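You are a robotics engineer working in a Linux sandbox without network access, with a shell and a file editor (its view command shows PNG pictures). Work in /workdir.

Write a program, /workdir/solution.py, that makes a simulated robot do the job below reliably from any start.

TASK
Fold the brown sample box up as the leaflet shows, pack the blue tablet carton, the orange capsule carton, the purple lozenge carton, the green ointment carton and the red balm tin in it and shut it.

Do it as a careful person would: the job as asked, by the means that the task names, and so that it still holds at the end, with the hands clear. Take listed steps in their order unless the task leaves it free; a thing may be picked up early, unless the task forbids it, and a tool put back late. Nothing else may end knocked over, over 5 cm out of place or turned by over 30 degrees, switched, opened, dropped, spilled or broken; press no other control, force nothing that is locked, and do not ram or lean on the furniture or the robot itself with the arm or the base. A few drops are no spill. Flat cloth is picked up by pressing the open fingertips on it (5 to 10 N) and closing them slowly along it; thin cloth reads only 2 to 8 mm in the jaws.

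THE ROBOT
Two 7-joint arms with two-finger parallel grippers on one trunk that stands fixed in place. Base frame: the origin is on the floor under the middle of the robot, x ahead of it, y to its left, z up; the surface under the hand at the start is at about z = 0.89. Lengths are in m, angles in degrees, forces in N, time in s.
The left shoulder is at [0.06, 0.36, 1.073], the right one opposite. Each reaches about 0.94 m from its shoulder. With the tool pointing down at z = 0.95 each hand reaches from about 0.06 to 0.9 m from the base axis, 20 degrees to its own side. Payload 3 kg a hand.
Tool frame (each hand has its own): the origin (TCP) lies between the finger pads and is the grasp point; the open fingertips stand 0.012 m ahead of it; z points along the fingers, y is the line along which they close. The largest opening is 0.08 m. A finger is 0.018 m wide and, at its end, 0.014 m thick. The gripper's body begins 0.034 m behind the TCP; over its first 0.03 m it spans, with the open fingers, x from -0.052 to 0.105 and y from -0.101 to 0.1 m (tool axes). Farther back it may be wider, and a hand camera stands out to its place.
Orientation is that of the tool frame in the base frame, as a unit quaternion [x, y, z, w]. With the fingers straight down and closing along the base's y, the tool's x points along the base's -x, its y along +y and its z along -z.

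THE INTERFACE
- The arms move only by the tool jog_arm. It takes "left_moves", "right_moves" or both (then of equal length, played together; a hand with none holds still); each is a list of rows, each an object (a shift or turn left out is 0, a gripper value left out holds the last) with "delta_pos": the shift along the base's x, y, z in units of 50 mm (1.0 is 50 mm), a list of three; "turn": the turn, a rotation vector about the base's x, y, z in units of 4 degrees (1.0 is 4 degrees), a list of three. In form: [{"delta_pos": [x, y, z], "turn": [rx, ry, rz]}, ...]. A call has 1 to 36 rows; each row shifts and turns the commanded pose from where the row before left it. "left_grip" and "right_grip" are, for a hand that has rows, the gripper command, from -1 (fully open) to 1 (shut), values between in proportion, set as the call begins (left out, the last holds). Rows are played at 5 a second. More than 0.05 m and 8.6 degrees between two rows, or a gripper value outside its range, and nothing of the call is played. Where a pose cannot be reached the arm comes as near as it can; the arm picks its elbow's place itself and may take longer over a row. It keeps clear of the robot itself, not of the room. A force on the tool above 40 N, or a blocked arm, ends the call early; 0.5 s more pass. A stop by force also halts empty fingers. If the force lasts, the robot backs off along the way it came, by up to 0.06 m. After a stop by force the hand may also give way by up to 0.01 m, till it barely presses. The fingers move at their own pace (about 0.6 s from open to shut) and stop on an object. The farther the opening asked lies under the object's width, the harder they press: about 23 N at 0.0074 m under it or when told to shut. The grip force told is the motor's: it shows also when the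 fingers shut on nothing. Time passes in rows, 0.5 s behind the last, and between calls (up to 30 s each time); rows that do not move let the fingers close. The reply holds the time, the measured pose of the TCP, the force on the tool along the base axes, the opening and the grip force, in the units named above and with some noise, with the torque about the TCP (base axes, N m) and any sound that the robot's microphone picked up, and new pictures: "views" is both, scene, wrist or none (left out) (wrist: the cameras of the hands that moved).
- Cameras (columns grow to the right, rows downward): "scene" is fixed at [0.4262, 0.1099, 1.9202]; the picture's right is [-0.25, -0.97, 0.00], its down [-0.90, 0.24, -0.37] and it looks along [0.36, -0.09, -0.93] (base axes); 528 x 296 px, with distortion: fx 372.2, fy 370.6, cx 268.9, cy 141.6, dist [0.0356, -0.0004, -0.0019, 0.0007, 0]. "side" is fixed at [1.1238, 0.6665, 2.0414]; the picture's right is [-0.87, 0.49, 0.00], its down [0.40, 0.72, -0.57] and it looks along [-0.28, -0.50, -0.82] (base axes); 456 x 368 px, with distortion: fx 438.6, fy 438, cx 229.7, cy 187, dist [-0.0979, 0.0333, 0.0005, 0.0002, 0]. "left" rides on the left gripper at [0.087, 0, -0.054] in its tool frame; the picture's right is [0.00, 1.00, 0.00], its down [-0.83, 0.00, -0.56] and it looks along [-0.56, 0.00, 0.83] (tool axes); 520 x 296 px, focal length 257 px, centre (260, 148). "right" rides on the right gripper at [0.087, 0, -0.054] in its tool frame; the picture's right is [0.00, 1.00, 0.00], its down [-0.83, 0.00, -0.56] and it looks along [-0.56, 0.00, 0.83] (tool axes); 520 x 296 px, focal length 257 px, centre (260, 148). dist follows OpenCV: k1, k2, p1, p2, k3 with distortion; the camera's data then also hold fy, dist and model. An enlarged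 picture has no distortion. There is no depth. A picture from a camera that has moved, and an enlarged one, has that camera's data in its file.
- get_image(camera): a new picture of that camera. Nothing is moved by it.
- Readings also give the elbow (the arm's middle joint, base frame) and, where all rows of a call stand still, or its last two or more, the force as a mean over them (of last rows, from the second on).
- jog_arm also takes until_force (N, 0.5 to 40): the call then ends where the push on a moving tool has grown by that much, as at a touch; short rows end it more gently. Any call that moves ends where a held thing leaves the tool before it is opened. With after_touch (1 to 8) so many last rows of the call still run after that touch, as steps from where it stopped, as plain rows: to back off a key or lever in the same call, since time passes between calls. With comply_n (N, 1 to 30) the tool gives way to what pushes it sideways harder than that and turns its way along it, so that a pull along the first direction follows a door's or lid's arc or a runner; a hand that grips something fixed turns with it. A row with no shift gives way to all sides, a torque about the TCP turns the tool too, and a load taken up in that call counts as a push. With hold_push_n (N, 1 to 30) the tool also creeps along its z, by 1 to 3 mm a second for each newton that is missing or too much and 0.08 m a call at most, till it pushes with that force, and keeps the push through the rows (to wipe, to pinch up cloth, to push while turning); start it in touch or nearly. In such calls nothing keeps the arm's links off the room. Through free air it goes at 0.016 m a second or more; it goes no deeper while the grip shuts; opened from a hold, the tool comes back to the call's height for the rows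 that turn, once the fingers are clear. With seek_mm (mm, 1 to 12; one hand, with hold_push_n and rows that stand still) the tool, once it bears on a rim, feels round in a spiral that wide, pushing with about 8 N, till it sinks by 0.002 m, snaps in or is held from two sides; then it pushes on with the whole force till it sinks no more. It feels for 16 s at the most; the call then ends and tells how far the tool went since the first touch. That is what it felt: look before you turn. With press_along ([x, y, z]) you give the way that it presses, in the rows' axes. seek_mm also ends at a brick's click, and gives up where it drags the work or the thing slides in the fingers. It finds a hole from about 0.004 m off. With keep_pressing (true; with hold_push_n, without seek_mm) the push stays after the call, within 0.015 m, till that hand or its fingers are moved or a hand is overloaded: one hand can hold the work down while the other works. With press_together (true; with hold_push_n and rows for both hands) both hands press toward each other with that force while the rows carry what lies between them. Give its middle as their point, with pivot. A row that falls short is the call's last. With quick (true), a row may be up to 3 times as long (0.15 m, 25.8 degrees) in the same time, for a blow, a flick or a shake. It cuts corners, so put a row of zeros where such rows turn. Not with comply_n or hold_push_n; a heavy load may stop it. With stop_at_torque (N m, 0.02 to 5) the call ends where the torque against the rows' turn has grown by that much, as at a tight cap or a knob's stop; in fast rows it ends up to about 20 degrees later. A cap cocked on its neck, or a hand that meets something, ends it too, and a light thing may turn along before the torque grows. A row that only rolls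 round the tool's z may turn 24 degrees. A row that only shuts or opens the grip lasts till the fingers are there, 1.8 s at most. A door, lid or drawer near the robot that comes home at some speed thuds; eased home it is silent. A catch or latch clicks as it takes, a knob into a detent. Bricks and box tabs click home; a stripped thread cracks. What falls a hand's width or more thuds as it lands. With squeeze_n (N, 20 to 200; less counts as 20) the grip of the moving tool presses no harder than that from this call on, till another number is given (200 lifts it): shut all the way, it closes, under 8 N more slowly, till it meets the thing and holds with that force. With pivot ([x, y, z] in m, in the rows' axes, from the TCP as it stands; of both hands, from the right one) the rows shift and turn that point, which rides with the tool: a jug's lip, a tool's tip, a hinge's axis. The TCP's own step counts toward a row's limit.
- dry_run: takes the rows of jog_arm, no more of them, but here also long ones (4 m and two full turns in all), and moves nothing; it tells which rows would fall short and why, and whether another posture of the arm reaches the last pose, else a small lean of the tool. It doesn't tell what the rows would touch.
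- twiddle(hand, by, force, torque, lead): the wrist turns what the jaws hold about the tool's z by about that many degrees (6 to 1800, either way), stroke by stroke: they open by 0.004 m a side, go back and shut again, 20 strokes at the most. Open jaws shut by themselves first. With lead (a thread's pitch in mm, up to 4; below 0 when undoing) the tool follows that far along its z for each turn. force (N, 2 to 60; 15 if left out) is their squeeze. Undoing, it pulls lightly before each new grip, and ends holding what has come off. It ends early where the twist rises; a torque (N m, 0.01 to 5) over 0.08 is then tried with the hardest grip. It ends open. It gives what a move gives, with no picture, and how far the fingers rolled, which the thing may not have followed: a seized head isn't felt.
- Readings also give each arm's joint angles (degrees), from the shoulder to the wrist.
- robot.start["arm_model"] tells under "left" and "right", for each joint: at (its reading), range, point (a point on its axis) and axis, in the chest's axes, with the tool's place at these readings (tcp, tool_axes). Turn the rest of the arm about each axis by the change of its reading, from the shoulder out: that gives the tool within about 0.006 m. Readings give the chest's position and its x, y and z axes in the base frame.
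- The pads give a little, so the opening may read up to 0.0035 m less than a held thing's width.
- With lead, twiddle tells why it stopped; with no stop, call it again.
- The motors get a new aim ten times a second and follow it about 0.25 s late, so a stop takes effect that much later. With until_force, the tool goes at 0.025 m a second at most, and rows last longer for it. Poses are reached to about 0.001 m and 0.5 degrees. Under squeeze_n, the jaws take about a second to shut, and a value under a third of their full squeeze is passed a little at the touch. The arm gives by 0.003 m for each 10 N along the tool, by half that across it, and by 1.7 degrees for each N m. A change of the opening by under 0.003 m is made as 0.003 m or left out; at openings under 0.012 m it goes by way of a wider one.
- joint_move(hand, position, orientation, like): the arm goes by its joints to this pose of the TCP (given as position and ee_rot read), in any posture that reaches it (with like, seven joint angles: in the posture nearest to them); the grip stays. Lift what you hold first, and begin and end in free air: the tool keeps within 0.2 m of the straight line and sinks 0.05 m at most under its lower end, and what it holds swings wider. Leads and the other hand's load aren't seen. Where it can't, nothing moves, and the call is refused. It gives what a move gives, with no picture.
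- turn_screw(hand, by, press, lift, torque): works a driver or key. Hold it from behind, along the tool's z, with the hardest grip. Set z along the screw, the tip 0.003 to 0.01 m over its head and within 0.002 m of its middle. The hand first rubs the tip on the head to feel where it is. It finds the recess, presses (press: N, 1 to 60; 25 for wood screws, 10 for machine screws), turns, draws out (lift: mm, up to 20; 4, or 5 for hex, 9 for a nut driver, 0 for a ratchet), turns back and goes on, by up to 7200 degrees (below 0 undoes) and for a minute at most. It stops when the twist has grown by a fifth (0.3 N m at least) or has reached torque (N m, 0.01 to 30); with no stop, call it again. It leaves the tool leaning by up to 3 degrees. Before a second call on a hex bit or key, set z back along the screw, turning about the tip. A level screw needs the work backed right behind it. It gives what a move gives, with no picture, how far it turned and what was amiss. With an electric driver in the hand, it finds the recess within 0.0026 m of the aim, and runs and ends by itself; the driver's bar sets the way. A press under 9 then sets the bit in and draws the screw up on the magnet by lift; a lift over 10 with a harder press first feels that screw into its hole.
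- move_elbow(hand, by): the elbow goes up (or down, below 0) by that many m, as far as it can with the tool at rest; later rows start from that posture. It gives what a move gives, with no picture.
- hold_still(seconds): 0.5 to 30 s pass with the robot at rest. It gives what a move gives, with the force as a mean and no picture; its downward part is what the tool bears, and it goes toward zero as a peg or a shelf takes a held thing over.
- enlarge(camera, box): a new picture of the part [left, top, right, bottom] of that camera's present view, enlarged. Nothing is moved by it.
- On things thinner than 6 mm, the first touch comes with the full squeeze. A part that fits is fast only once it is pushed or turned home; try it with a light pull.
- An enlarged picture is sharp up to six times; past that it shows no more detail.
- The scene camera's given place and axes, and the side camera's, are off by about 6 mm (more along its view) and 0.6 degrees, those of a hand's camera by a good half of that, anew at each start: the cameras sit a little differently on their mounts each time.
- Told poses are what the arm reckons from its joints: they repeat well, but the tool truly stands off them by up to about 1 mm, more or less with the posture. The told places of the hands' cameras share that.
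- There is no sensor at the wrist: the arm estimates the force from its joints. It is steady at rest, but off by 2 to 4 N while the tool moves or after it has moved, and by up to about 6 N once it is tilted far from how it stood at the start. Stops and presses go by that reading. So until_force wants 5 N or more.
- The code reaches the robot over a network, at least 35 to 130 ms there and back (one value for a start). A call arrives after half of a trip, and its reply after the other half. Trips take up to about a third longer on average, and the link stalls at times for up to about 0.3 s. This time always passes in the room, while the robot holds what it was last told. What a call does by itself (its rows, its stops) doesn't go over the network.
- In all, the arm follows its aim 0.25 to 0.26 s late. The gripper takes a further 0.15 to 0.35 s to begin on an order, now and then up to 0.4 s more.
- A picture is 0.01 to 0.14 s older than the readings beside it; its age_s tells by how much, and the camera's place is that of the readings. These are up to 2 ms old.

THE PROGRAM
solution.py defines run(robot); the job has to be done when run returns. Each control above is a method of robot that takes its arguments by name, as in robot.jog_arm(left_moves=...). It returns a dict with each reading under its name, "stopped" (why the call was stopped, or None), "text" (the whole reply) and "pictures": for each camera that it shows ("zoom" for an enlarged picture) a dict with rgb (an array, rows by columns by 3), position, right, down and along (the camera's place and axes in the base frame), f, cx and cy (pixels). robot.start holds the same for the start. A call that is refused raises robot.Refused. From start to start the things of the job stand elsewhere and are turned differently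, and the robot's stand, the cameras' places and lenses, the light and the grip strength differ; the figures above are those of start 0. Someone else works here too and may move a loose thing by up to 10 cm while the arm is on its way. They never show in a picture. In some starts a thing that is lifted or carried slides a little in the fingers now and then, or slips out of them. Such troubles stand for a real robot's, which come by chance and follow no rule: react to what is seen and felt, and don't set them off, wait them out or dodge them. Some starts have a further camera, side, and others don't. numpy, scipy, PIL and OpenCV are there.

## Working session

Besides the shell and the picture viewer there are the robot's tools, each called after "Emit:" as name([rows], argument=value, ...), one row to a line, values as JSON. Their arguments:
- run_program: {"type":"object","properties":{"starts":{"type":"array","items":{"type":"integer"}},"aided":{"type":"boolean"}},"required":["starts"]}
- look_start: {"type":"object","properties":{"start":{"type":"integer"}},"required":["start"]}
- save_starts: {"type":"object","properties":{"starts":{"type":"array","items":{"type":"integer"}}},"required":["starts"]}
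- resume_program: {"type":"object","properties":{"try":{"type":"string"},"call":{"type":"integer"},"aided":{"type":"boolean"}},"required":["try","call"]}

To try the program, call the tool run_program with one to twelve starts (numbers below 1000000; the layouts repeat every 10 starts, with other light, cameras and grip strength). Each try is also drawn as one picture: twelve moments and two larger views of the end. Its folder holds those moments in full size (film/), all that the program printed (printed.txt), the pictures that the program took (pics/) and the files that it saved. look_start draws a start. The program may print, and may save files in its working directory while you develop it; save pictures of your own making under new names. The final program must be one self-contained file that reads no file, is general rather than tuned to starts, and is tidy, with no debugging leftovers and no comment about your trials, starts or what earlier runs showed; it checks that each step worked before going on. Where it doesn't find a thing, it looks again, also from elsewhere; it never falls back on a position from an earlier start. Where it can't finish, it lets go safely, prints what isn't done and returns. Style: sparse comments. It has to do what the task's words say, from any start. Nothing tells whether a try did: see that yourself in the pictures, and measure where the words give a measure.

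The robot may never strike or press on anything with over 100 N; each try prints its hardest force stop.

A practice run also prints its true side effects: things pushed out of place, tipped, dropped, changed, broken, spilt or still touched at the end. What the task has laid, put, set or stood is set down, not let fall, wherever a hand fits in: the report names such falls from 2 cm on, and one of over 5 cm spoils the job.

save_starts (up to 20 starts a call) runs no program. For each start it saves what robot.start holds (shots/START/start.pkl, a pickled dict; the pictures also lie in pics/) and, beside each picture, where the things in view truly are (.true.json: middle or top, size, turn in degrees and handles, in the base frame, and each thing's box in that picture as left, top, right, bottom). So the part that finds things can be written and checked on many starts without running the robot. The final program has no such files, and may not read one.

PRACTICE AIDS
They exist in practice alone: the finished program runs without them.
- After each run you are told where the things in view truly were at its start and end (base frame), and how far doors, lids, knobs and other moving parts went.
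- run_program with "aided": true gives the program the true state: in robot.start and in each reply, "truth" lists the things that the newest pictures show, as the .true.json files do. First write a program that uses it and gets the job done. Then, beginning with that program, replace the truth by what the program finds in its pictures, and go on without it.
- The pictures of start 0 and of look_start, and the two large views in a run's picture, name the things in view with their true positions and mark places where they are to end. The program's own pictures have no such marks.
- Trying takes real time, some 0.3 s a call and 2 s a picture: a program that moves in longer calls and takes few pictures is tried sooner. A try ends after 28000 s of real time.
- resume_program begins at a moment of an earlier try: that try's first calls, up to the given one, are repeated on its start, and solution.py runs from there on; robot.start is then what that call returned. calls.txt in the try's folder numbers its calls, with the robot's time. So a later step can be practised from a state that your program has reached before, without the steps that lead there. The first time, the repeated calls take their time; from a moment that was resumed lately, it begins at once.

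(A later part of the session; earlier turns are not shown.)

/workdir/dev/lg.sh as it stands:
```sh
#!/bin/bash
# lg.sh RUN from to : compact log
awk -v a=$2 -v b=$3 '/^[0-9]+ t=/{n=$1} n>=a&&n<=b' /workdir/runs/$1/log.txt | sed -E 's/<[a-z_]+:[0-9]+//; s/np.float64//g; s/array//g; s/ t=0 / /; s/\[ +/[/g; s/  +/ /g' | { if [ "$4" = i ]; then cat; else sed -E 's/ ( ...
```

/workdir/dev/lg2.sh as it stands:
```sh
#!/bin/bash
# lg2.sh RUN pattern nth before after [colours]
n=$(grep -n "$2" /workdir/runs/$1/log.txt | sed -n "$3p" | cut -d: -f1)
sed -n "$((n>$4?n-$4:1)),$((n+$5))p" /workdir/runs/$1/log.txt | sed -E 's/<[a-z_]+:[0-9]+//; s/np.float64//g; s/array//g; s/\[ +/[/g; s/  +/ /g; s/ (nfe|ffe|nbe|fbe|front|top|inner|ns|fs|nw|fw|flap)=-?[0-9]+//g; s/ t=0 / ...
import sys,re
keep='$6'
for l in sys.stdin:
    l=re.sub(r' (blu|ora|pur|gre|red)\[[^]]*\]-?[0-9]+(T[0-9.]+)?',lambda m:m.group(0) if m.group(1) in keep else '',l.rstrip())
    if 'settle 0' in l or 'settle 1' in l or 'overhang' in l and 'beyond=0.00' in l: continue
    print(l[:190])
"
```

```bash
cd /workdir; dev/lg.sh 054_start72 190 235 x 200; grep -n "!" runs/054_start72/log.txt | cut -c1-250
```

```text
190 <genexpr>:790 PIC right ns=84 nfe=85 nbe=85 fbe=85 BOX [-0.3 -0.8] 1
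 overhang n=124 beyond=0.00 on=1.00
191 t=458 roll_front_wall:1081 | L [-96. 20.3 27.2] F[0 1 2] o36.3 g0
192 t=459 pinch:916 | L [-96.1 20.3 27.1] F[0 1 2] o2.7 g38
193 t=461 roll_front_wall:1084 | L [-97.2 25.3 35.7] F[2 0 3] o2.7 g38
194 t=463 roll_front_wall:1085 | R [-77.1 -163.9 9.1] F[1 -1 0] o0.0 g30
195 t=464 roll_front_wall:1086 | L [-97.1 20.8 27.8] F[0 2 5] o2.7 g38 | R [-76.9 -158.4 24.5] F[1 -1 -1] o0.0 g29
196 t=465 roll_front_wall:1087 | L [-97.2 20.5 27.2] F[-1 1 20] o2.7 g38
197 t=473 roll_front_wall:1089 | R [-77. -31.5 49.4] F[0 -1 5] o0.0 g29
198 t=480 _w:1631 | L [-97.1 20.5 27.1] F[0 1 19] o2.7 g38 | R [-77. -31.7 49. ] F[0 -1 4] o0.0 g30
199 t=482 roll_front_wall:1092 | R [-77.5 -131.8 80.1] F[1 -1 0] o0.0 g30
200 t=487 roll_front_wall:1093 | R [47.9 -153. 81.5] F[-2 2 1] o46.3 g0
201 t=492 roll_front_wall:1094 | R [47.6 -73.8 73.7] F[-1 0 2] o46.3 g0
202 t=494 roll_front_wall:1095 | R [48.2 -63.9 52.2] F[0 0 3] o46.3 g0
203 t=496 lock_tabs:1114 | R [48.3 -56.1 34.6] F[-1 0 6] o41.3 g0
204 t=497 lock_tabs:1117 | R [48.4 -56.1 27. ] F[0 1 6] o41.4 g0
205 t=498 lock_tabs:1117 | R [47.8 -57.4 17.9] F[0 4 5] o36.7 g1
206 t=499 lock_tabs:1117 | R [47.2 -59. 11.9] F[0 4 5] o32.9 g1
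207 t=500 lock_tabs:1117 | R [47.6 -61.1 8.1] F[0 5 4] o29.3 g1
208 t=502 lock_tabs:1117 | R [47.5 -63.7 7.6] F[0 5 2] o25.3 g14
209 t=503 lock_tabs:1119 | R [47.8 -66.4 8.3] F[-1 6 4] o18.6 g17
210 t=504 lock_tabs:1120 | R [47.5 -70.5 8.6] F[-1 2 2] o9.0 g38
 ! stopped in row 2 (left hand): the force on the tool passed its limit at 40 N (the readings are from after the stop); the commanded pose is now the measured one
##### Trying again: stopped in row 2 (left hand): the force on the tool passed its limit at 40 N (the readings are from after the stop); the commanded pose is now the measured one
211 t=505 back_off:849 | L [-96.8 20.4 29. ] F[0 2 0] o12.6 g0
212 t=508 back_off:851 | L [-97.7 45. 109.6] F[0 1 1] o12.6 g0
213 t=509 back_off:849 | R [48. -70.2 10.5] F[0 2 1] o19.0 g0
214 t=512 back_off:851 | R [48.5 -71.4 96.2] F[-1 2 0] o19.0 g0
215 t=519 park:212 | L [-0.3 311.8 223.3] F[-2 1 1] o79.7 g0 | R [0.7 -188.5 224.5] F[1 -3 0] o79.8 g0 J [-2 8 -17 109 56 90 57] [20 5 -15 115 65 71 66] jog_arm
216 look:764 PIC left nfe=90 ffe=90 front=90 top=78 inner=101 BOX [-0.3 -1.8] 1
217 look:764 PIC right nfe=90 ffe=90 front=90 top=78 inner=101 BOX [-0.3 -1.8] 1
 settle 0.89
LOOK [0.6183 0.0391] 0.4 true at (([-0.4, -1.1]), (0.6)) front=113 top=56 inner=52 ns=88 nfe=87 nbe=86 fs=89 ffe=86 fbe=86
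218 t=528 approach:795 | R [-1. -65.1 69.7] F[-2 2 1] o69.9 g0
219 <genexpr>:790 PIC right ns=90 fs=89 nfe=90 ffe=90 nbe=85 fbe=85 front=90 top=78 inner=101 BOX [-0.4 -1.1] 1
 overhang n=251 beyond=0.00 on=1.00
220 t=531 seat_front_wall:1133 | R [-0.3 -62.8 50.1] F[-4 1 27] o69.9 g0
 ! heard: click, click
221 t=532 _w:1631 | L [-1.4 312.7 223.6] F[0 0 2] o79.7 g0 | R [-0.3 -63. 50.1] F[-2 1 27] o69.9 g0
222 t=535 seat_front_wall:1135 | R [-0.6 -63.5 90.5] F[0 2 -1] o69.9 g0
223 t=539 approach:795 | R [-0.8 -69.5 70.5] F[-1 1 2] o37.8 g0
224 <genexpr>:790 PIC right ns=89 fs=89 nfe=90 ffe=90 nbe=84 fbe=85 front=89 top=90 inner=89 BOX [-0.4 -1.1] -0
 overhang n=71 beyond=0.00 on=1.00
225 t=540 slide:930 | R [0.3 -70.7 24.7] F[0 2 1] o37.8 g0
226 t=542 pinch:916 | R [0.2 -70.8 24.5] F[-1 2 0] o9.2 g38
227 t=545 slide:932 | R [6.1 -189.3 24.8] F[0 1 2] o9.2 g38
228 t=546 release:920 | R [0.6 -70.2 24.7] F[0 2 2] o30.2 g0
229 t=547 release:921 | R [1.3 -70.4 84.7] F[-1 2 1] o30.2 g0
230 t=552 park:212 | L [-0.2 311.8 223.9] F[0 2 2] o79.7 g0 | R [0.5 -187.5 224. ] F[1 -1 0] o79.9 g0 J [6 6 -10 113 60 79 62] [18 7 -27 112 61 84 60] jog_arm
231 look:764 PIC left nfe=90 ffe=90 front=89 top=89 inner=90 BOX [0. 0.] 0
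232 look:764 PIC right nfe=90 ffe=90 front=89 top=89 inner=90 BOX [0. 0.] 0
 settle 0.91
LOOK [0.6251 -0.0787] 0.1 true at (([-0.2, -1.3]), (-0.1)) front=113 top=56 inner=52 ns=88 nfe=87 nbe=87 fs=90 ffe=86 fbe=86
233 t=559 approach:795 | L [-44.9 344.4 9.9] F[-2 1 4] o0.0 g28 | R [-46. -70.6 69.9] F[-2 2 1] o35.7 g0
234 <genexpr>:790 PIC right ns=89 fs=89 nfe=90 ffe=90 nbe=84 front=89 top=89 inner=90 BOX [-0.2 -1.3] -0
 overhang n=132 beyond=0.00 on=1.00
235 <genexpr>:790 PIC left ns=89 fs=89 nfe=90 ffe=90 nbe=84 front=89 top=89 inner=90 BOX [-0.2 -1.3] -0
 overhang n=140 beyond=0.00 on=1.00
29:   ! stopped in row 1 (left hand): the held thing left the tool; the commanded pose is now the measured one
256:   ! stopped in row 2 (left hand): the force on the tool passed its limit at 40 N (the readings are from after the stop); the commanded pose is now the measured one
271:   ! heard: click, click
```

```bash
cd /workdir; grep -n "#####" runs/054_start73/log.txt | cut -c1-200; grep -n "^LOOK" runs/054_start73/log.txt | cut -c1-120 | tail -18
```

```text
317:##### Trying again: stopped in row 1 (left hand): the force on the tool passed its limit at 40 N (the readings are from after the stop); the commanded pose is now the measured one
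494:##### Trying again: the orange capsule carton is not between the fingers
561:##### FORCED drop purple lozenge carton [ 60. -10.   0.]
563:##### Trying again: forced
674:##### Trying again: the box is not where it was
753:##### Trying again: the arm does not reach that far
775:##### Trying again: the arm does not reach that far
797:##### Trying again: the arm does not reach that far
819:##### Trying again: the arm does not reach that far
838:##### Stopped: it did not work in 4 tries. Not done: packing, shutting the lid.
328:LOOK [ 0.6246 -0.0798] -0.3 true at (array([-0.6,  0.8]), np.float64(0.3)) front=86 top=90 inner=90 back=5 lid=3 fla
361:LOOK [ 0.6227 -0.0828] -0.3 true at (array([-0.7,  0.8]), np.float64(0.3)) front=86 top=90 inner=90 back=7 lid=3 fla
392:LOOK [ 0.6226 -0.0852] -0.6 true at (array([-0.6,  1.2]), np.float64(0.6)) front=86 top=90 inner=90 back=6 lid=5 fla
424:LOOK [ 0.6223 -0.0871] -0.1 true at (array([-0.3,  1.1]), np.float64(0.1)) front=86 top=90 inner=90 back=7 lid=5 fla
450:LOOK [0.6191 0.0405] -0.2 true at (array([-0.1,  1.5]), np.float64(0.2)) front=84 top=90 inner=90 back=38 lid=6 flap
485:LOOK [0.6191 0.0409] -0.1 true at (array([-0.2,  1.1]), np.float64(0.1)) front=84 top=90 inner=90 back=38 lid=8 flap
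502:LOOK [0.6193 0.0405] -0.1 true at (array([-0.3,  1.5]), np.float64(0.1)) front=84 top=90 inner=90 back=38 lid=7 flap
545:LOOK [0.6192 0.0408] -0.1 true at (array([-0.2,  1.2]), np.float64(0.1)) front=84 top=90 inner=90 back=37 lid=8 flap
572:LOOK [0.6191 0.0408] -0.1 true at (array([-0.1,  1.2]), np.float64(0.1)) front=85 top=90 inner=90 back=37 lid=8 flap
608:LOOK [0.6195 0.0406] 0.1 true at (array([0.5, 1.4]), np.float64(-0.1)) front=85 top=90 inner=90 back=37 lid=7 flap=5
623:LOOK [0.6193 0.0408] 0.0 true at (array([0.7, 1.2]), np.float64(-0.0)) front=84 top=90 inner=90 back=38 lid=7 flap=5
634:LOOK [0.6188 0.0409] 0.0 true at (array([1.2, 1.1]), np.float64(-0.0)) front=85 top=90 inner=90 back=37 lid=8 flap=5
704:LOOK [0.6926 0.2931] 14.4 true at (array([-1.6,  0.3]), np.float64(0.6)) front=89 top=90 inner=90 back=25 flap=49 ns
746:LOOK [0.6924 0.2918] 14.7 true at (array([-0.7,  2.5]), np.float64(0.3)) front=90 top=90 inner=90 back=25 flap=49 ns
769:LOOK [0.6921 0.292 ] 14.6 true at (array([-0.6,  2.3]), np.float64(0.4)) front=89 top=90 inner=90 back=25 flap=49 ns
791:LOOK [0.6917 0.2921] 14.5 true at (array([-0.2,  2. ]), np.float64(0.5)) front=89 top=91 inner=90 back=25 flap=48 ns
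813:LOOK [0.6918 0.2918] 14.5 true at (array([-0.3,  2.3]), np.float64(0.5)) front=89 top=91 inner=90 back=25 flap=49 ns
835:LOOK [0.6916 0.2917] 14.5 true at (array([0. , 2.3]), np.float64(0.5)) front=89 top=91 inner=90 back=25 flap=49 ns=9
```

```bash
cd /workdir; dev/lg2.sh 054_start73 "FORCED drop purple" 1 0 145 purgre | cut -c1-170
```

```text
##### FORCED drop purple lozenge carton [60. -10. 0.]
464 t=1032 _c:1608 | L [61.5 -9.5 65.8] F[-2 2 0] o54.3 g0
##### Trying again: forced
465 t=1034 back_off:849 | L [61.5 -9.5 68.2] F[-2 3 1] o64.4 g0
466 t=1036 back_off:851 | L [60.8 -9.1 153.5] F[0 1 0] o64.4 g0
467 t=1038 back_off:849 | R [0.4 -189.9 227. ] F[1 -4 3] o79.6 g0
468 t=1045 park:212 | L [13.2 250.5 220. ] F[2 1 0] o80.0 g0 | R [0.4 -187.8 223.6] F[1 -5 3] o79.6 g0 J [-3 6 -5 110 48 78 15] [14 5 -9 116 64 71 66] jog_arm
469 t=1048 park:212 | L [1.7 312.6 223.6] F[-1 3 -2] o80.0 g0 | R [0.3 -187.5 223.7] F[1 -4 4] o79.6 g0 J [-8 9 -10 108 55 90 57] [14 5 -9 115 64 71 66] jog_arm
470 look:764 PIC left lid=8 BOX [-0.2 1.2] 0 pur[61 -10 12]-175 gre[70 399 10]-179
471 look:764 PIC right lid=8 BOX [-0.2 1.2] 0 pur[61 -10 12]-175 gre[70 399 10]-179
LOOK [0.6191 0.0408] -0.1 true at (([-0.1, 1.2]), (0.1)) back=37 lid=8
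472 t=1056 inspect:827 | L [34.3 53.8 210.7] F[0 2 -1] o80.0 g0
473 t=1058 inspect:827 | L [41. -4.5 146.9] F[-1 1 1] o80.0 g0
474 inspect:827 PIC left back=37 BOX [-0.1 1.2] 0 pur[61 -10 12]-175 gre[70 399 10]-179
475 t=1063 inspect:827 | L [42.9 -3.1 146.7] F[-1 2 0] o80.0 g0
476 inspect:827 PIC left back=37 BOX [-0.1 1.2] 0 pur[61 -10 12]-175 gre[70 399 10]-179
477 t=1068 inspect:827 | L [41.1 -2.8 145.9] F[0 2 1] o80.0 g0
478 inspect:827 PIC left back=37 BOX [-0.1 1.2] 0 pur[61 -10 12]-175 gre[70 399 10]-179
 POSED purple 0.37 [61.9 -8.9 9.9] x [-1. -0.08 -0.01] z [-0.01 0. 1. ] TRUE (([60.9, -9.8, 12. ]), -175, 0)
 LAID purple [0.681 0.032] 4 level 3.0 pitch 0 [66. 38. 18.] upset False
479 t=1078 hover:1314 | L [63.5 -8.3 114.6] F[-1 0 1] o54.0 g0
480 t=1079 hover:1314 | L [63.2 -9. 82.3] F[1 1 0] o54.0 g0
481 hover:1315 PIC left back=37 BOX [-0.1 1.2] 0 pur[61 -10 12]-175 gre[70 399 10]-179
 SIGHT purple True (([0.668, 0.031]), 4, 3) ('true at', ([11.5, -1.2]), 1) [0.24, 0.54, 0.5, 0.8, 0.22, 0.55, 0.47, 0.78]
482 t=1081 step_over:1334 | L [49.2 -9.5 82.3] F[-1 2 1] o54.0 g0
483 t=1082 take:1340 | L [49.4 -9.1 37.5] F[0 2 0] o54.0 g0
484 t=1084 take:1341 | L [49.8 -9.3 11.9] F[0 1 0] o54.0 g0
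485 t=1085 take:1342 | L [49.4 -9.6 11.8] F[-1 1 1] o37.3 g22
486 t=1086 take:1346 | L [48.9 -9.5 35.9] F[-2 1 1] o37.3 g22
487 t=1088 carry:1365 | L [46. -9.4 67.8] F[1 1 0] o37.3 g23
488 <genexpr>:790 PIC left back=37 BOX [0.9 1.2] 0 pur[58 -10 68]180 gre[70 399 10]-179
489 t=1091 put_in:1423 | L [46. 6.2 17.3] F[-1 1 0] o37.3 g22
490 t=1092 set_down:1374 | L [45.9 6.2 24.3] F[-1 1 -1] o37.3 g22
491 t=1094 set_down:1375 | L [46.2 6.4 12. ] F[1 2 0] o37.3 g22
492 t=1096 set_down:1377 | L [46.1 6.4 12. ] F[1 2 0] o43.3 g0
493 t=1097 set_down:1379 | L [45.8 6.4 57. ] F[0 1 -1] o43.3 g0
494 t=1100 hover:1314 | L [45.7 5.9 81.3] F[-2 2 1] o54.3 g0
495 hover:1315 PIC left back=37 BOX [0.9 1.2] 0 pur[58 6 12]180 gre[70 399 10]-179
 SIGHT purple True (([0.676, 0.047]), 0, 3) ('true at', ([0.5, -0.3]), 0) [0.65, 0.33, 0.93, 0.64, 0.72, 0.44, 0.94, 0.64]
496 t=1101 stow:1478 | L [46. 6.1 132. ] F[0 2 0] o54.3 g0
497 t=1109 park:212 | L [8.5 248.8 220.4] F[0 2 -1] o80.0 g0 | R [0.3 -188.1 223.7] F[0 -4 2] o79.6 g0 J [-4 5 -3 111 47 77 9] [14 5 -9 115 64 71 66] jog_arm
498 t=1112 park:212 | L [-2. 313.9 224.8] F[1 2 -1] o80.0 g0 | R [0.2 -187.9 223.7] F[1 -4 2] o79.6 g0 J [-10 9 -9 109 55 90 57] [14 5 -9 115 64 71 66] jog_arm
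499 look:764 PIC left lid=8 BOX [0.9 1.2] 0 pur[58 6 12]180 gre[70 399 10]-179
500 look:764 PIC right lid=8 BOX [0.9 1.2] 0 pur[58 6 12]180 gre[70 399 10]-179
LOOK [0.6195 0.0406] 0.1 true at (([0.5, 1.4]), (-0.1)) back=37 lid=7
501 t=1120 hover:1314 | L [46.8 63.1 212.1] F[1 2 0] o54.0 g0
502 t=1123 hover:1314 | L [58.1 5.9 82.5] F[0 0 0] o54.0 g0
503 hover:1315 PIC left back=37 BOX [0.5 1.4] -0 pur[57 6 12]180 gre[71 399 10]-179
 SIGHT purple True (([0.673, 0.048]), 0, 3) ('true at', ([3.7, -0.6]), 0) [0.6, 0.3, 0.91, 0.61, 0.6, 0.3, 0.91, 0.61]
504 t=1126 step_over:1334 | L [54.2 -30.2 53.1] F[0 2 -1] o0.0 g30
505 t=1127 push:1442 | L [53.8 -29.7 25.5] F[-1 2 -2] o0.0 g31
506 t=1132 push:1443 | L [53.9 9.9 8.9] F[0 1 1] o0.0 g30
507 t=1133 push:1445 | L [53.1 9.5 54. ] F[-1 1 0] o0.0 g31
508 t=1134 stow:1478 | L [53.4 10. 104.3] F[1 0 -1] o0.0 g30
509 t=1142 park:212 | L [10.8 242.2 219.9] F[1 1 -1] o79.7 g0 | R [-0.2 -187.9 223.5] F[1 -4 3] o79.6 g0 J [-3 5 -3 111 46 76 5] [14 5 -9 115 64 71 66] jog_arm
510 t=1145 park:212 | L [-1.9 313.4 223.6] F[2 3 -1] o79.7 g0 | R [-0.2 -187.8 223.6] F[1 -4 3] o79.6 g0 J [-9 9 -9 109 55 90 57] [14 5 -9 115 64 71 66] jog_arm
511 look:764 PIC left lid=8 BOX [0.5 1.4] -0 pur[58 46 12]-180 gre[71 399 10]-179
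512 look:764 PIC right lid=8 BOX [0.5 1.4] -0 pur[58 46 12]-180 gre[71 399 10]-179
LOOK [0.6193 0.0408] 0.0 true at (([0.7, 1.2]), (-0.0)) back=38 lid=7
 SIGHT purple True (([0.677, 0.082]), 0, 3) ('true at', ([-0.5, 4.5]), 0) [0.62, 0.34, 0.82, 0.83, 0.63, 0.35, 0.81, 0.83]
513 t=1154 hover:1314 | L [47. 89.8 210.7] F[-1 1 -1] o53.7 g0
514 t=1157 hover:1314 | L [58.2 39.3 82. ] F[-2 2 1] o53.7 g0
515 hover:1315 PIC left back=37 lid=8 BOX [0.7 1.2] -0 pur[58 46 12]-180 gre[71 399 10]-179
 SIGHT purple True (([0.673, 0.087]), 0, 3) ('true at', ([4.1, -0.4]), 0) [0.29, 0.59, 0.59, 0.89, 0.28, 0.59, 0.61, 0.89]
516 t=1165 park:212 | L [13.9 242.8 219.1] F[2 4 -2] o79.7 g0 | R [0.3 -187.9 223.4] F[2 -5 2] o79.6 g0 J [-3 5 -3 110 45 76 -1] [14 5 -9 115 64 71 66] jog_arm
517 t=1168 park:212 | L [-1.9 313.3 223.7] F[2 4 -2] o79.7 g0 | R [0.1 -187.9 223.6] F[2 -5 1] o79.6 g0 J [-9 9 -9 109 55 90 57] [14 5 -9 115 64 71 66] jog_arm
518 look:764 PIC left lid=8 BOX [0.7 1.2] -0 pur[58 46 12]-180 gre[71 399 10]-179
519 look:764 PIC right lid=8 BOX [0.7 1.2] -0 pur[58 46 12]-180 gre[71 399 10]-179
LOOK [0.6188 0.0409] 0.0 true at (([1.2, 1.1]), (-0.0)) back=37 lid=8
520 t=1177 hover:1314 | L [44.3 96.9 211. ] F[0 2 0] o53.7 g0
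521 t=1180 hover:1314 | L [54.5 48.1 82.3] F[1 1 0] o53.7 g0
522 hover:1315 PIC left back=37 lid=8 BOX [1.2 1.1] -0 pur[58 46 12]-180 gre[71 399 10]-179
 SIGHT purple True (([0.673, 0.088]), 0, 3) ('true at', ([3.6, -0.6]), 0) [0.31, 0.61, 0.61, 0.91, 0.31, 0.61, 0.6, 0.9]
523 t=1184 step_over:1334 | L [-7.7 46.1 75.4] F[0 1 1] o53.7 g0
524 t=1185 take:1340 | L [18.3 46.5 36.1] F[1 2 1] o53.7 g0
525 t=1186 take:1341 | L [32.5 46.4 16. ] F[-1 1 0] o53.7 g0
526 t=1188 take:1342 | L [32.5 46.4 15.8] F[-1 1 0] o37.2 g22
527 t=1189 take:1346 | L [24.1 46.7 40.2] F[1 1 -2] o37.2 g22
528 t=1192 carry:1365 | L [126.5 -10.1 71.5] F[0 2 0] o37.2 g22
529 t=1194 carry:1365 | L [153.2 69.8 71.4] F[0 1 0] o37.2 g23
530 t=1198 carry:1365 | L [153.4 298.8 71.4] F[-1 1 -1] o37.2 g22
531 t=1202 carry:1365 | L [159.3 498.7 71.7] F[0 1 -1] o37.2 g22
532 t=1203 set_down:1374 | L [159.6 499. 29.2] F[-1 4 9] o37.2 g22
533 t=1204 set_down:1375 | L [159.5 499.4 28.6] F[0 2 4] o37.2 g22
534 t=1207 set_down:1377 | L [159.1 498.5 30.1] F[0 1 2] o43.2 g0
535 t=1208 set_down:1379 | L [159.6 498.6 72.1] F[1 2 0] o43.2 g0
536 t=1211 hover:1314 | L [181.8 497.7 76.5] F[-1 0 0] o54.2 g0
537 hover:1315 PIC left back=25 lid=-1 BOX [72.3 252. ] 15 pur[185 498 9]-180 gre[70 410 10]-172
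 SIGHT purple True (([0.804, 0.54 ]), 0, 0) ('true at', ([-0.2, -0.8]), 0) [0.12, 0.89, 0.64, 0.93, 0.04, 0.88, 0.15, 0.9]
538 t=1213 step_over:1334 | L [184.9 498.9 77.1] F[0 2 -1] o54.2 g0
539 t=1214 take:1340 | L [186.5 499.2 32.4] F[-1 1 0] o54.2 g0
540 t=1216 take:1341 | L [186. 499.3 7.8] F[0 2 1] o54.2 g0
541 t=1218 take:1342 | L [186.4 499.1 7.8] F[0 2 1] o37.3 g23
542 t=1219 take:1346 | L [186.1 499.2 32.2] F[0 0 0] o37.3 g23
543 t=1222 carry:1365 | L [174.8 300. 66.5] F[0 2 0] o37.3 g23
544 t=1226 carry:1365 | L [175.1 70.2 66.1] F[-1 1 0] o37.3 g23
545 t=1228 carry:1365 | L [148.2 -9.9 66.2] F[0 1 2] o37.3 g22
546 t=1230 carry:1365 | L [46. -9.1 66.2] F[0 1 0] o37.3 g23
547 <genexpr>:790 PIC left BOX [72.3 252. ] 15 pur[44 -9 67]-180 gre[70 410 10]-172
548 t=1233 carry:1365 | L [148.3 -9.6 66.1] F[-2 2 -1] o37.3 g23
549 t=1235 carry:1365 | L [175.6 69.8 66.1] F[0 1 1] o37.3 g23
550 t=1239 carry:1365 | L [175.4 300.4 66.6] F[0 0 0] o37.3 g22
551 t=1242 carry:1365 | L [181.2 499.5 66.5] F[0 1 0] o37.3 g22
552 t=1244 set_down:1374 | L [181.4 499.1 18.7] F[-2 2 1] o37.3 g23
553 t=1246 set_down:1375 | L [181.4 498.8 7.7] F[-2 2 0] o37.3 g22
554 t=1247 set_down:1377 | L [181.4 498.9 7.7] F[-2 2 0] o43.3 g0
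555 t=1249 set_down:1379 | L [181.1 498.5 52. ] F[0 2 1] o43.3 g0
##### Trying again: the box is not where it was
556 t=1250 back_off:849 | L [181.9 499.1 54.5] F[0 0 1] o53.3 g0
557 t=1253 back_off:851 | L [181. 498.9 139.7] F[0 1 0] o53.3 g0
558 t=1254 back_off:849 | R [0.7 -188.5 225.6] F[2 -5 2] o79.6 g0
559 t=1262 park:212 | L [38.8 351.1 219.7] F[1 3 -2] o80.0 g0 | R [0.1 -188.1 223.6] F[2 -4 1] o79.6 g0 J [-39 15 25 98 38 83 9] [14 5 -8 115 64 71 66] jog_arm
560 t=1264 park:212 | L [0.9 312.7 223.1] F[1 5 -2] o80.0 g0 | R [0.1 -188. 223.6] F[1 -4 2] o79.6 g0 J [-38 10 22 109 51 87 59] [14 5 -8 115 64 71 66] jog_arm
561 t=1266 park:222 | L [-0.2 311.8 223.3] F[2 3 -1] o80.0 g0 | R [0.1 -188.1 223.7] F[1 -3 2] o79.6 g0 J [-10 9 -8 109 55 90 58] [14 5 -8 116 64 71 66] joint_move
562 look:764 PIC left back=25 lid=-1 BOX [72.3 252. ] 15 pur[179 499 9]-180 gre[70 410 10]-172
563 look:764 PIC right back=25 lid=-1 BOX [72.3 252. ] 15 pur[179 499 9]-180 gre[70 410 10]-172
564 t=1270 park:212 | L [-2.2 311.5 224.3] F[1 2 -1] o80.0 g0 | R [-0.5 -187.6 223.3] F[0 -5 3] o79.6 g0 J [-28 31 -15 75 51 115 50] [26 40 0 67 62 59 88] jog_arm
565 t=1271 park:222 | L [-2.3 312.1 223.2] F[1 2 -1] o80.0 g0 | R [-0.4 -187.7 223.3] F[-1 -6 2] o79.6 g0 J [-32 31 -9 76 48 113 51] [26 40 0 67 62 59 88] joint_move
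566 t=1272 park:222 | L [-2.3 312.2 223.4] F[2 3 -1] o80.0 g0 | R [-0.6 -187.4 223.5] F[0 -7 1] o79.6 g0 J [-32 31 -9 76 48 113 51] [20 40 9 68 56 57 90] joint_move
567 look:764 PIC left lid=-1 BOX [-2.4 1. ] 1 pur[162 214 9]-180 gre[35 155 10]-172
568 look:764 PIC right lid=-1 BOX [-2.4 1. ] 1 pur[162 214 9]-180 gre[35 155 10]-172
569 t=1275 park:212 | L [37.3 381.8 223.8] F[3 3 -2] o80.0 g0 | R [20.3 -113.1 223.6] F[1 -3 3] o79.6 g0 J [-41 52 -7 40 52 126 60] [27 52 9 49 51 56 100] jog_arm
570 t=1277 park:222 | L [36.7 382.7 223.9] F[1 4 -2] o80.0 g0 | R [20.2 -112.7 223.3] F[1 -5 2] o79.6 g0 J [-64 58 50 44 13 116 72] [27 52 9 49 51 56 100] joint_move
571 t=1278 park:222 | L [36.7 382.5 223.7] F[1 3 -3] o80.0 g0 | R [19.9 -112.2 223.5] F[1 -5 3] o79.6 g0 J [-64 58 50 44 13 116 72] [29 52 4 48 55 58 99] joint_move
572 look:764 PIC left BOX [-1.3 1.6] 0 pur[164 214 9]-180 gre[36 155 10]-172
573 look:764 PIC right BOX [-1.3 1.6] 0 pur[164 214 9]-180 gre[36 155 10]-172
574 t=1282 park:212 | L [-21.8 241.6 223. ] F[1 3 -1] o80.0 g0 | R [-17.5 -258. 223.5] F[1 -4 4] o79.6 g0 J [-80 34 59 92 25 92 66] [21 34 1 76 63 62 83] jog_arm
575 t=1284 park:222 | L [-22.8 242.3 223.6] F[0 3 0] o80.0 g0 | R [-17.8 -258.1 223.7] F[0 -5 5] o79.6 g0 J [-28 22 -8 89 48 106 52] [21 33 1 76 63 62 83] joint_move
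576 look:764 PIC left back=25 lid=-1 BOX [-1.9 -9.9] 1 pur[163 203 9]-180 gre[35 144 10]-172
577 look:764 PIC right back=25 lid=-1 BOX [-1.9 -9.9] 1 pur[163 203 9]-180 gre[35 144 10]-172
LOOK [0.6926 0.2931] 14.4 true at (([-1.6, 0.3]), (0.6)) back=25
578 t=1292 inspect:827 | L [115.4 221.7 172.2] F[0 3 0] o80.0 g0
579 t=1295 inspect:827 | L [146.3 215. 141.4] F[-1 0 2] o80.0 g0
```

```bash
cd /workdir; for f in t5 t6 t7 t8; do echo "== $f"; cat dev/$f.py; done | cut -c1-220; ls runs/054_start73/pics | head -8; cat dev/pn.py
```

```text
== t5
__name__='x'
exec(open('/workdir/dev/looks.py').read())
def calibrated(start):
    cams={h:Camera() for h in HANDS}; run='runs/041_start%d'%start
    vs=[load(cams,p) for p in pairs(run)[0]]+[load(cams,run+'/pics/000_%s.png'%h) for h in HANDS]
    b=Box(0.68,0,0).searched(vs); b,ag=b.fitted(vs); b,ag=b.fitted(vs,cameras=list(cams.values()))
    return cams
def items(run): return [(m[0],np.array(eval(m[1])),float(m[2])) for m in re.findall(r'ITEM (\w+).*?(\[.*?\]) (\S+)',open(run+'/printed.txt').read())]
C={it.colour:it for it in samples()}
def test(cams,f,col,c,yaw,gap):
    it=C[col]; v=load(cams,f,gap); it.level=round((c[2]-TABLE)*1000-it.size[2]/2); t=time.time()
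    r=sorted(it.sightings(v),key=lambda r:-r[0])
    print(f[5:],col,'%.1fs'%(time.time()-t),' '.join('%.2f%s%.0f'%(a,P.local(c)[:2].round().astype(int),(P.yaw-yaw+90)%180-90) for a,P in r[:5]))
for start in (31,33,36,37,38):
    cams=calibrated(start); run='runs/041_start%d'%start; I=items(run)
    for n,i in (('008',0),('023',2)): test(cams,run+'/pics/%s_left.png'%n,*I[i],C[I[i][0]].size[1]+16)
    if start==33:
        I=items('runs/050_start33')
        for k,f in enumerate(('426_right','450_right','475_left','503_left','528_right')): test(cams,'runs/050_start33/pics/%s.png'%f,*I[3*k],C[I[3*k][0]].size[1]+16)
        for k,n in enumerate((447,471,499,525,551)): test(cams,'runs/050_start33/pics/%d_right.png'%n,*I[3*k+2],80)
== t6
__name__='x'
exec(open('/workdir/dev/looks.py').read())
for start in (31,33,36,37,38):
    run='runs/041_start%d'%start; o=[]
    for i,h in enumerate(HANDS):
        for f in (run+'/pics/000_%s.png'%h,pairs(run)[0][i]):
            c=Camera(); c.balanced(pic(f)['rgb']); o.append(c.white.round(3))
    np.set_printoptions(precision=3); print(o)
cams={h:Camera() for h in HANDS}; run='runs/041_start33'
vs=[load(cams,p) for p in pairs(run)[0]]+[load(cams,run+'/pics/000_%s.png'%h) for h in HANDS]
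b=Box(0.68,0,0).searched(vs); b,ag=b.fitted(vs); b,ag=b.fitted(vs,cameras=list(cams.values()))
box=Box(0.6206,0.041,-0.1); ims=[]
for n in (423,447,471,499,525,551):
    v=load(cams,'runs/050_start33/pics/%d_right.png'%n); s=str(n)
    im=cv2.resize(v.rgb,None,fx=2,fy=2)[:,:,::-1].copy()
    for it in samples():
        it.level=3; r=sorted([x for x in it.sightings(v) if box.holds(x[1])],key=lambda r:-r[0])
        s+=' | '+it.colour+' '+' '.join('%.2f%s%.0f'%(a,box.local(P.origin)[:2].round(),P.yaw) for a,P in r[:2])
        cv2.drawContours(im,cv2.findContours(v.mask(it.colour),cv2.RETR_LIST,cv2.CHAIN_APPROX_NONE)[0],-1,(255,255,0),1)
    print(s); ims.append(im[130:450,330:730])
sheet(ims,3,1.3)
== t7
exec(open('/workdir/dev/pv.py').read())
sys.path.insert(0,'dev'); from pn import pics
def cases(run):
    P=pics(run); A={n:T for n,c,T in pickle.load(open(f'runs/{run}/truth.pkl','rb'))}
    st=pickle.load(open(sorted(glob.glob(f'runs/{run}/state_*'))[-1],'rb'))
    cams={}
    for h,(w,e) in st[3].items(): cams[h]=Camera(); cams[h].white,cams[h].error=w,e
    who={int(l.split()[0]):l.split()[2] for l in open(f'runs/{run}/log.txt') if ' PIC ' in l}
    for n,f in P.items():
        if n in A: yield n,who[n],f,cams,A[n]
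if __name__=='__main__':
  for run in sys.argv[2:]:
    for n,who,f,cams,T in cases(run):
        if who.startswith('confirm') or who.startswith('calib') or 'calib' in who: continue
        v=None
        for it in samples():
            t=T.get(it.name)
            if not t or it.colour not in sys.argv[1] or t['tilt']: continue
            c=np.array(t['centre']); inbox=np.linalg.norm(c[:2]-T['brown sample box']['centre'][:2])<0.1 if 'brown sample box' in T else False
            if who.startswith('look') and not (inbox and 'right' in f): continue
            v=v or load(cams,f); px=v.project(c[None])[0]
            if not(60<px[0]<980 and 40<px[1]<440) or (who.startswith('hover') and abs(px[0]-520)>150): continue
            it.level=round((c[2]-TABLE)*1000-it.size[2]/2)
            R=sorted(it.sightings(v),key=lambda r:-r[0])
            print(run[-2:],n,who[:5],it.colour,'IN' if inbox else '',' '.join('%.2f%s'%(s,p.local(c)[:2].round(1)) for s,p in R[:4]))
== t8
exec(open('/workdir/dev/t7.py').read().split("if __name__")[0])
run='052_start50'
st=pickle.load(open(f'runs/{run}/state_0734.pkl','rb')); box=Box(*st[1],st[2])
k=0
for n,who,f,cams,T in cases(run):
    if not who.startswith('hover') or n<600: continue
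    v=load(cams,f,50)
    for it in samples():
        t=T.get(it.name)
        if not t: continue
        c=np.array(t['centre']); px=v.project(c[None])[0]
        if abs(px[0]-520)>100 or not 100<px[1]<400: continue
        it.place=Place(c[0]+0.02,c[1]-0.02,0); t0=time.time()
        sc,m,ax=it.posed([v],box); it.settle(box,m,ax)
        print(n,it.colour,'%.2f'%sc,m,box.local(c),ax[:,2],it.place.yaw,t['yaw'],it.level,it.pitch,it.upset,'%.1fs'%(time.time()-t0))
        k+=1
    if k>6: break
000_left.json
000_left.png
000_right.json
000_right.png
000_scene.json
000_scene.png
000_side.json
000_side.png
import sys,glob,os,re
def pics(run):
    """call number -> picture file"""
    fs=sorted((f for f in glob.glob(f'/workdir/runs/{run}/pics/*.png') if not os.path.basename(f).startswith('000')),key=lambda f:int(os.path.basename(f).split('_')[0]))
    ns=[int(l.split()[0]) for l in open(f'/workdir/runs/{run}/log.txt') if ' PIC ' in l]
    return dict(zip(ns,fs))
if __name__=='__main__':
    import cv2,numpy as np
    ims=[]
    for a in sys.argv[2:]:
        r,ns=a.split(':')
        P=pics(r)
        for n in ns.split(','):
            im=cv2.imread(P[int(n)]); cv2.putText(im,r[-2:]+':'+n,(3,14),0,.5,(0,0,255),1); ims.append(im)
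    c=int(sys.argv[1]); ims+=[ims[0]*0]*(-len(ims)%c)
    cv2.imwrite('/workdir/view/s.png',np.vstack([np.hstack(ims[i:i+c]) for i in range(0,len(ims),c)]))
```

```bash
cd /workdir; for s in 70 77 79; do grep -n "#####" runs/054_start$s/log.txt | cut -c1-130; echo; done; dev/lg2.sh 054_start70 "FORCED drop green" 1 0 70 gre | cut -c1-170
```

```text
434:##### Trying again: the blue tablet carton is not between the fingers
552:##### FORCED drop purple lozenge carton [123. -10.   0.]
554:##### Trying again: forced
644:##### FORCED drop green ointment carton [ 41. -28.   0.]
646:##### Trying again: forced
672:##### Trying again: the green ointment carton is not between the fingers
698:##### Trying again: the green ointment carton is not between the fingers
724:##### Trying again: the green ointment carton is not between the fingers
750:##### Trying again: the green ointment carton is not between the fingers
837:##### FORCED lid back
922:##### The box is folded, packed and shut.

435:##### FORCED drop blue tablet carton [ -36. -102.    0.]
437:##### Trying again: forced
520:##### FORCED drop orange capsule carton [  8. -83.   0.]
522:##### Trying again: forced
613:##### FORCED drop purple lozenge carton [ 76. -10.   0.]
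615:##### Trying again: forced
704:##### FORCED drop green ointment carton [ 46. -28.   0.]
706:##### Trying again: forced
732:##### Trying again: the green ointment carton is not between the fingers
758:##### Trying again: the green ointment carton is not between the fingers
784:##### Trying again: the green ointment carton is not between the fingers
810:##### Trying again: the green ointment carton is not between the fingers
959:##### Trying again: FORCED abort of the lid
1010:##### The box is folded, packed and shut.

560:##### FORCED drop green ointment carton [ 45. -28.   0.]
562:##### Trying again: forced
588:##### Trying again: the green ointment carton is not between the fingers
614:##### Trying again: the green ointment carton is not between the fingers
701:##### FORCED lid back
925:##### Stopped: it did not work in 4 tries. Not done: shutting the lid.

##### FORCED drop green ointment carton [41. -28. 0.]
535 t=1200 _c:1608 | L [41.5 -28. 67.3] F[0 0 -2] o43.0 g0
##### Trying again: forced
536 t=1201 back_off:849 | L [41.6 -27.8 69.5] F[1 0 -2] o52.8 g0
537 t=1204 back_off:851 | L [41.4 -27.9 154.6] F[0 0 -2] o52.8 g0
538 t=1205 back_off:849 | R [-0.5 -188.2 225.7] F[3 5 -5] o79.7 g0
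539 t=1213 park:212 | L [10.4 237.8 219.9] F[1 -1 -2] o79.9 g0 | R [0.3 -188.6 223.1] F[4 3 -4] o79.7 g0 J [1 5 -7 111 48 76 10] [3 4 3 116 63 70 66] jog_arm
540 t=1216 park:212 | L [2.4 310. 224. ] F[1 -1 -2] o79.9 g0 | R [0.2 -188.4 223.2] F[4 3 -3] o79.7 g0 J [-5 9 -13 108 55 90 57] [3 4 3 116 63 70 66] jog_arm
541 look:764 PIC left lid=8 BOX [0.3 -0.3] 0 gre[40 -28 13]178
542 look:764 PIC right lid=8 BOX [0.3 -0.3] 0 gre[40 -28 13]178
LOOK [0.619 0.0411] -0.1 true at (([-0. , -0.1]), (0.1)) back=40 lid=5
543 t=1224 inspect:827 | L [33.9 17. 211.7] F[0 1 -1] o79.9 g0
544 t=1226 inspect:827 | L [41.3 -49.8 146.9] F[0 2 0] o79.9 g0
545 inspect:827 PIC left back=37 BOX [-0. -0.1] 0 gre[40 -28 13]178
546 t=1231 inspect:827 | L [43.7 -47.9 146.8] F[1 1 0] o79.9 g0
547 inspect:827 PIC left back=37 BOX [-0. -0.1] 0 gre[40 -28 13]178
548 t=1236 inspect:827 | L [41.4 -47.8 146.9] F[0 0 0] o79.9 g0
549 inspect:827 PIC left back=37 BOX [-0. -0.1] 0 gre[40 -28 13]178
 POSED green 0.41 [41.2 -38.4 11.6] x [1. -0.02 -0.01] z [0.01 -0.09 1. ] TRUE (([40. , -28.1, 13. ]), 178, 0)
 LAID green [0.66 0.003] -1 level 3.0 pitch -0 [95. 27. 20.] upset False
550 t=1248 hover:1314 | L [41.8 -39. 115.1] F[0 1 -1] o43.0 g0
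551 t=1248 hover:1314 | L [41.5 -38.8 84. ] F[0 1 -1] o43.0 g0
552 hover:1315 PIC left back=37 BOX [-0. -0.1] 0 gre[40 -28 13]178
 SIGHT green True (([0.66 , 0.013]), -2, 3) ('true at', ([-1.5, 0.1]), 0) [0.88, 0.57, 1.04, 0.74, 0.87, 0.56, 1.06, 0.74]
553 t=1250 step_over:1334 | L [41.4 -28.7 82.2] F[1 1 0] o43.0 g0
554 t=1251 take:1340 | L [41.3 -27.9 38.3] F[0 0 -1] o43.0 g0
555 t=1253 take:1341 | L [41.7 -27.6 22.8] F[1 2 -1] o43.0 g0
##### Trying again: the green ointment carton is not between the fingers
556 t=1254 back_off:849 | L [41.2 -27.7 25.4] F[0 1 -1] o52.8 g0
557 t=1257 back_off:851 | L [41.3 -28.2 111.7] F[0 0 0] o52.8 g0
558 t=1258 back_off:849 | R [0.3 -188.1 225. ] F[4 4 -4] o79.7 g0
559 t=1266 park:212 | L [8.5 230.8 220.7] F[2 -1 0] o79.9 g0 | R [0.3 -188.2 224. ] F[3 3 -4] o79.7 g0 J [0 4 -6 111 47 75 5] [3 4 3 116 64 70 66] jog_arm
560 t=1269 park:212 | L [-2. 309.8 225.2] F[3 -1 -1] o79.9 g0 | R [0.2 -188.2 224. ] F[4 3 -2] o79.7 g0 J [-6 9 -12 109 55 90 57] [3 4 3 116 64 70 66] jog_arm
561 look:764 PIC left lid=7 BOX [2. -5.1] -2 gre[41 -34 13]176
562 look:764 PIC right lid=7 BOX [2. -5.1] -2 gre[41 -34 13]176
LOOK [0.6205 0.0361] -2.0 true at (([0.5, -0. ]), (0.0)) back=37 lid=4
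563 t=1277 inspect:827 | L [30.7 40.7 205.5] F[1 2 0] o79.9 g0
564 t=1280 inspect:827 | L [40.5 -21.8 140. ] F[-1 1 0] o79.9 g0
565 inspect:827 PIC left back=35 BOX [0.5 -0. ] 0 gre[40 -28 13]176
566 t=1285 inspect:827 | L [40.6 -21.8 139.4] F[0 0 -1] o79.9 g0
567 inspect:827 PIC left back=35 BOX [0.5 -0. ] 0 gre[40 -28 13]176
568 t=1289 inspect:827 | L [41.1 -21.2 140.3] F[0 1 0] o79.9 g0
569 inspect:827 PIC left back=35 BOX [0.5 -0. ] 0 gre[40 -28 13]176
 POSED green 0.37 [41.7 -28.2 12.2] x [-1. 0.03 0. ] z [0. 0.11 0.99] TRUE (([40.5, -27.6, 13. ]), 178, 0)
 LAID green [0.661 0.006] -4 level 3.0 pitch -0 [95. 27. 20.] upset False
570 t=1301 hover:1314 | L [40.8 -27.4 144.1] F[0 1 1] o43.0 g0
571 t=1302 hover:1314 | L [41.4 -28.1 84.4] F[0 0 0] o43.0 g0
572 hover:1315 PIC left back=35 BOX [0.5 -0. ] 0 gre[40 -28 13]176
 SIGHT green True (([0.662, 0.007]), -4, 3) ('true at', ([-1.8, 0.1]), 0) [0.87, 0.59, 1.1, 0.79, 0.87, 0.57, 1.09, 0.79]
573 t=1304 step_over:1334 | L [41. -27.9 81.9] F[0 1 -1] o43.0 g0
574 t=1305 take:1340 | L [42.5 -27.6 38.3] F[1 2 0] o43.0 g0
575 t=1307 take:1341 | L [43.4 -27.1 23.5] F[0 1 0] o43.0 g0
##### Trying again: the green ointment carton is not between the fingers
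576 t=1308 back_off:849 | L [43. -27.1 25.8] F[0 2 1] o52.8 g0
577 t=1311 back_off:851 | L [42.6 -27.5 110.9] F[0 0 -2] o52.8 g0
578 t=1312 back_off:849 | R [4.8 -183. 226.1] F[3 3 -3] o79.7 g0
579 t=1320 park:212 | L [10.4 230.4 217.1] F[3 0 0] o79.9 g0 | R [-0.1 -187.8 223.5] F[2 3 -3] o79.7 g0 J [0 6 -5 110 47 75 5] [3 4 3 117 63 70 66] jog_arm
580 t=1323 park:212 | L [0.8 309.2 222. ] F[2 -1 -2] o79.9 g0 | R [-0.3 -187.9 223.5] F[4 5 -4] o79.7 g0 J [-6 11 -11 106 56 90 58] [3 4 3 117 63 70 66] jog_arm
581 look:764 PIC left lid=6 BOX [2.6 -4. ] -1 gre[42 -32 13]175
582 look:764 PIC right lid=6 BOX [2.6 -4. ] -1 gre[42 -32 13]175
LOOK [0.6225 0.0322] -3.2 true at (([0.5, -0.2]), (0.2)) back=36 lid=4
583 t=1331 inspect:827 | L [31.9 39.6 203.3] F[0 1 -2] o79.9 g0
584 t=1334 inspect:827 | L [41.2 -22.9 139.4] F[-1 0 0] o79.9 g0
585 inspect:827 PIC left back=34 BOX [0.5 -0.2] 0 gre[40 -27 13]175
586 t=1338 inspect:827 | L [41.4 -23.1 140.1] F[1 0 0] o79.9 g0
587 inspect:827 PIC left back=34 BOX [0.5 -0.2] 0 gre[40 -27 13]175
588 t=1343 inspect:827 | L [41.2 -23.1 139.1] F[0 0 -1] o79.9 g0
589 inspect:827 PIC left back=34 BOX [0.5 -0.2] 0 gre[40 -27 13]175
```

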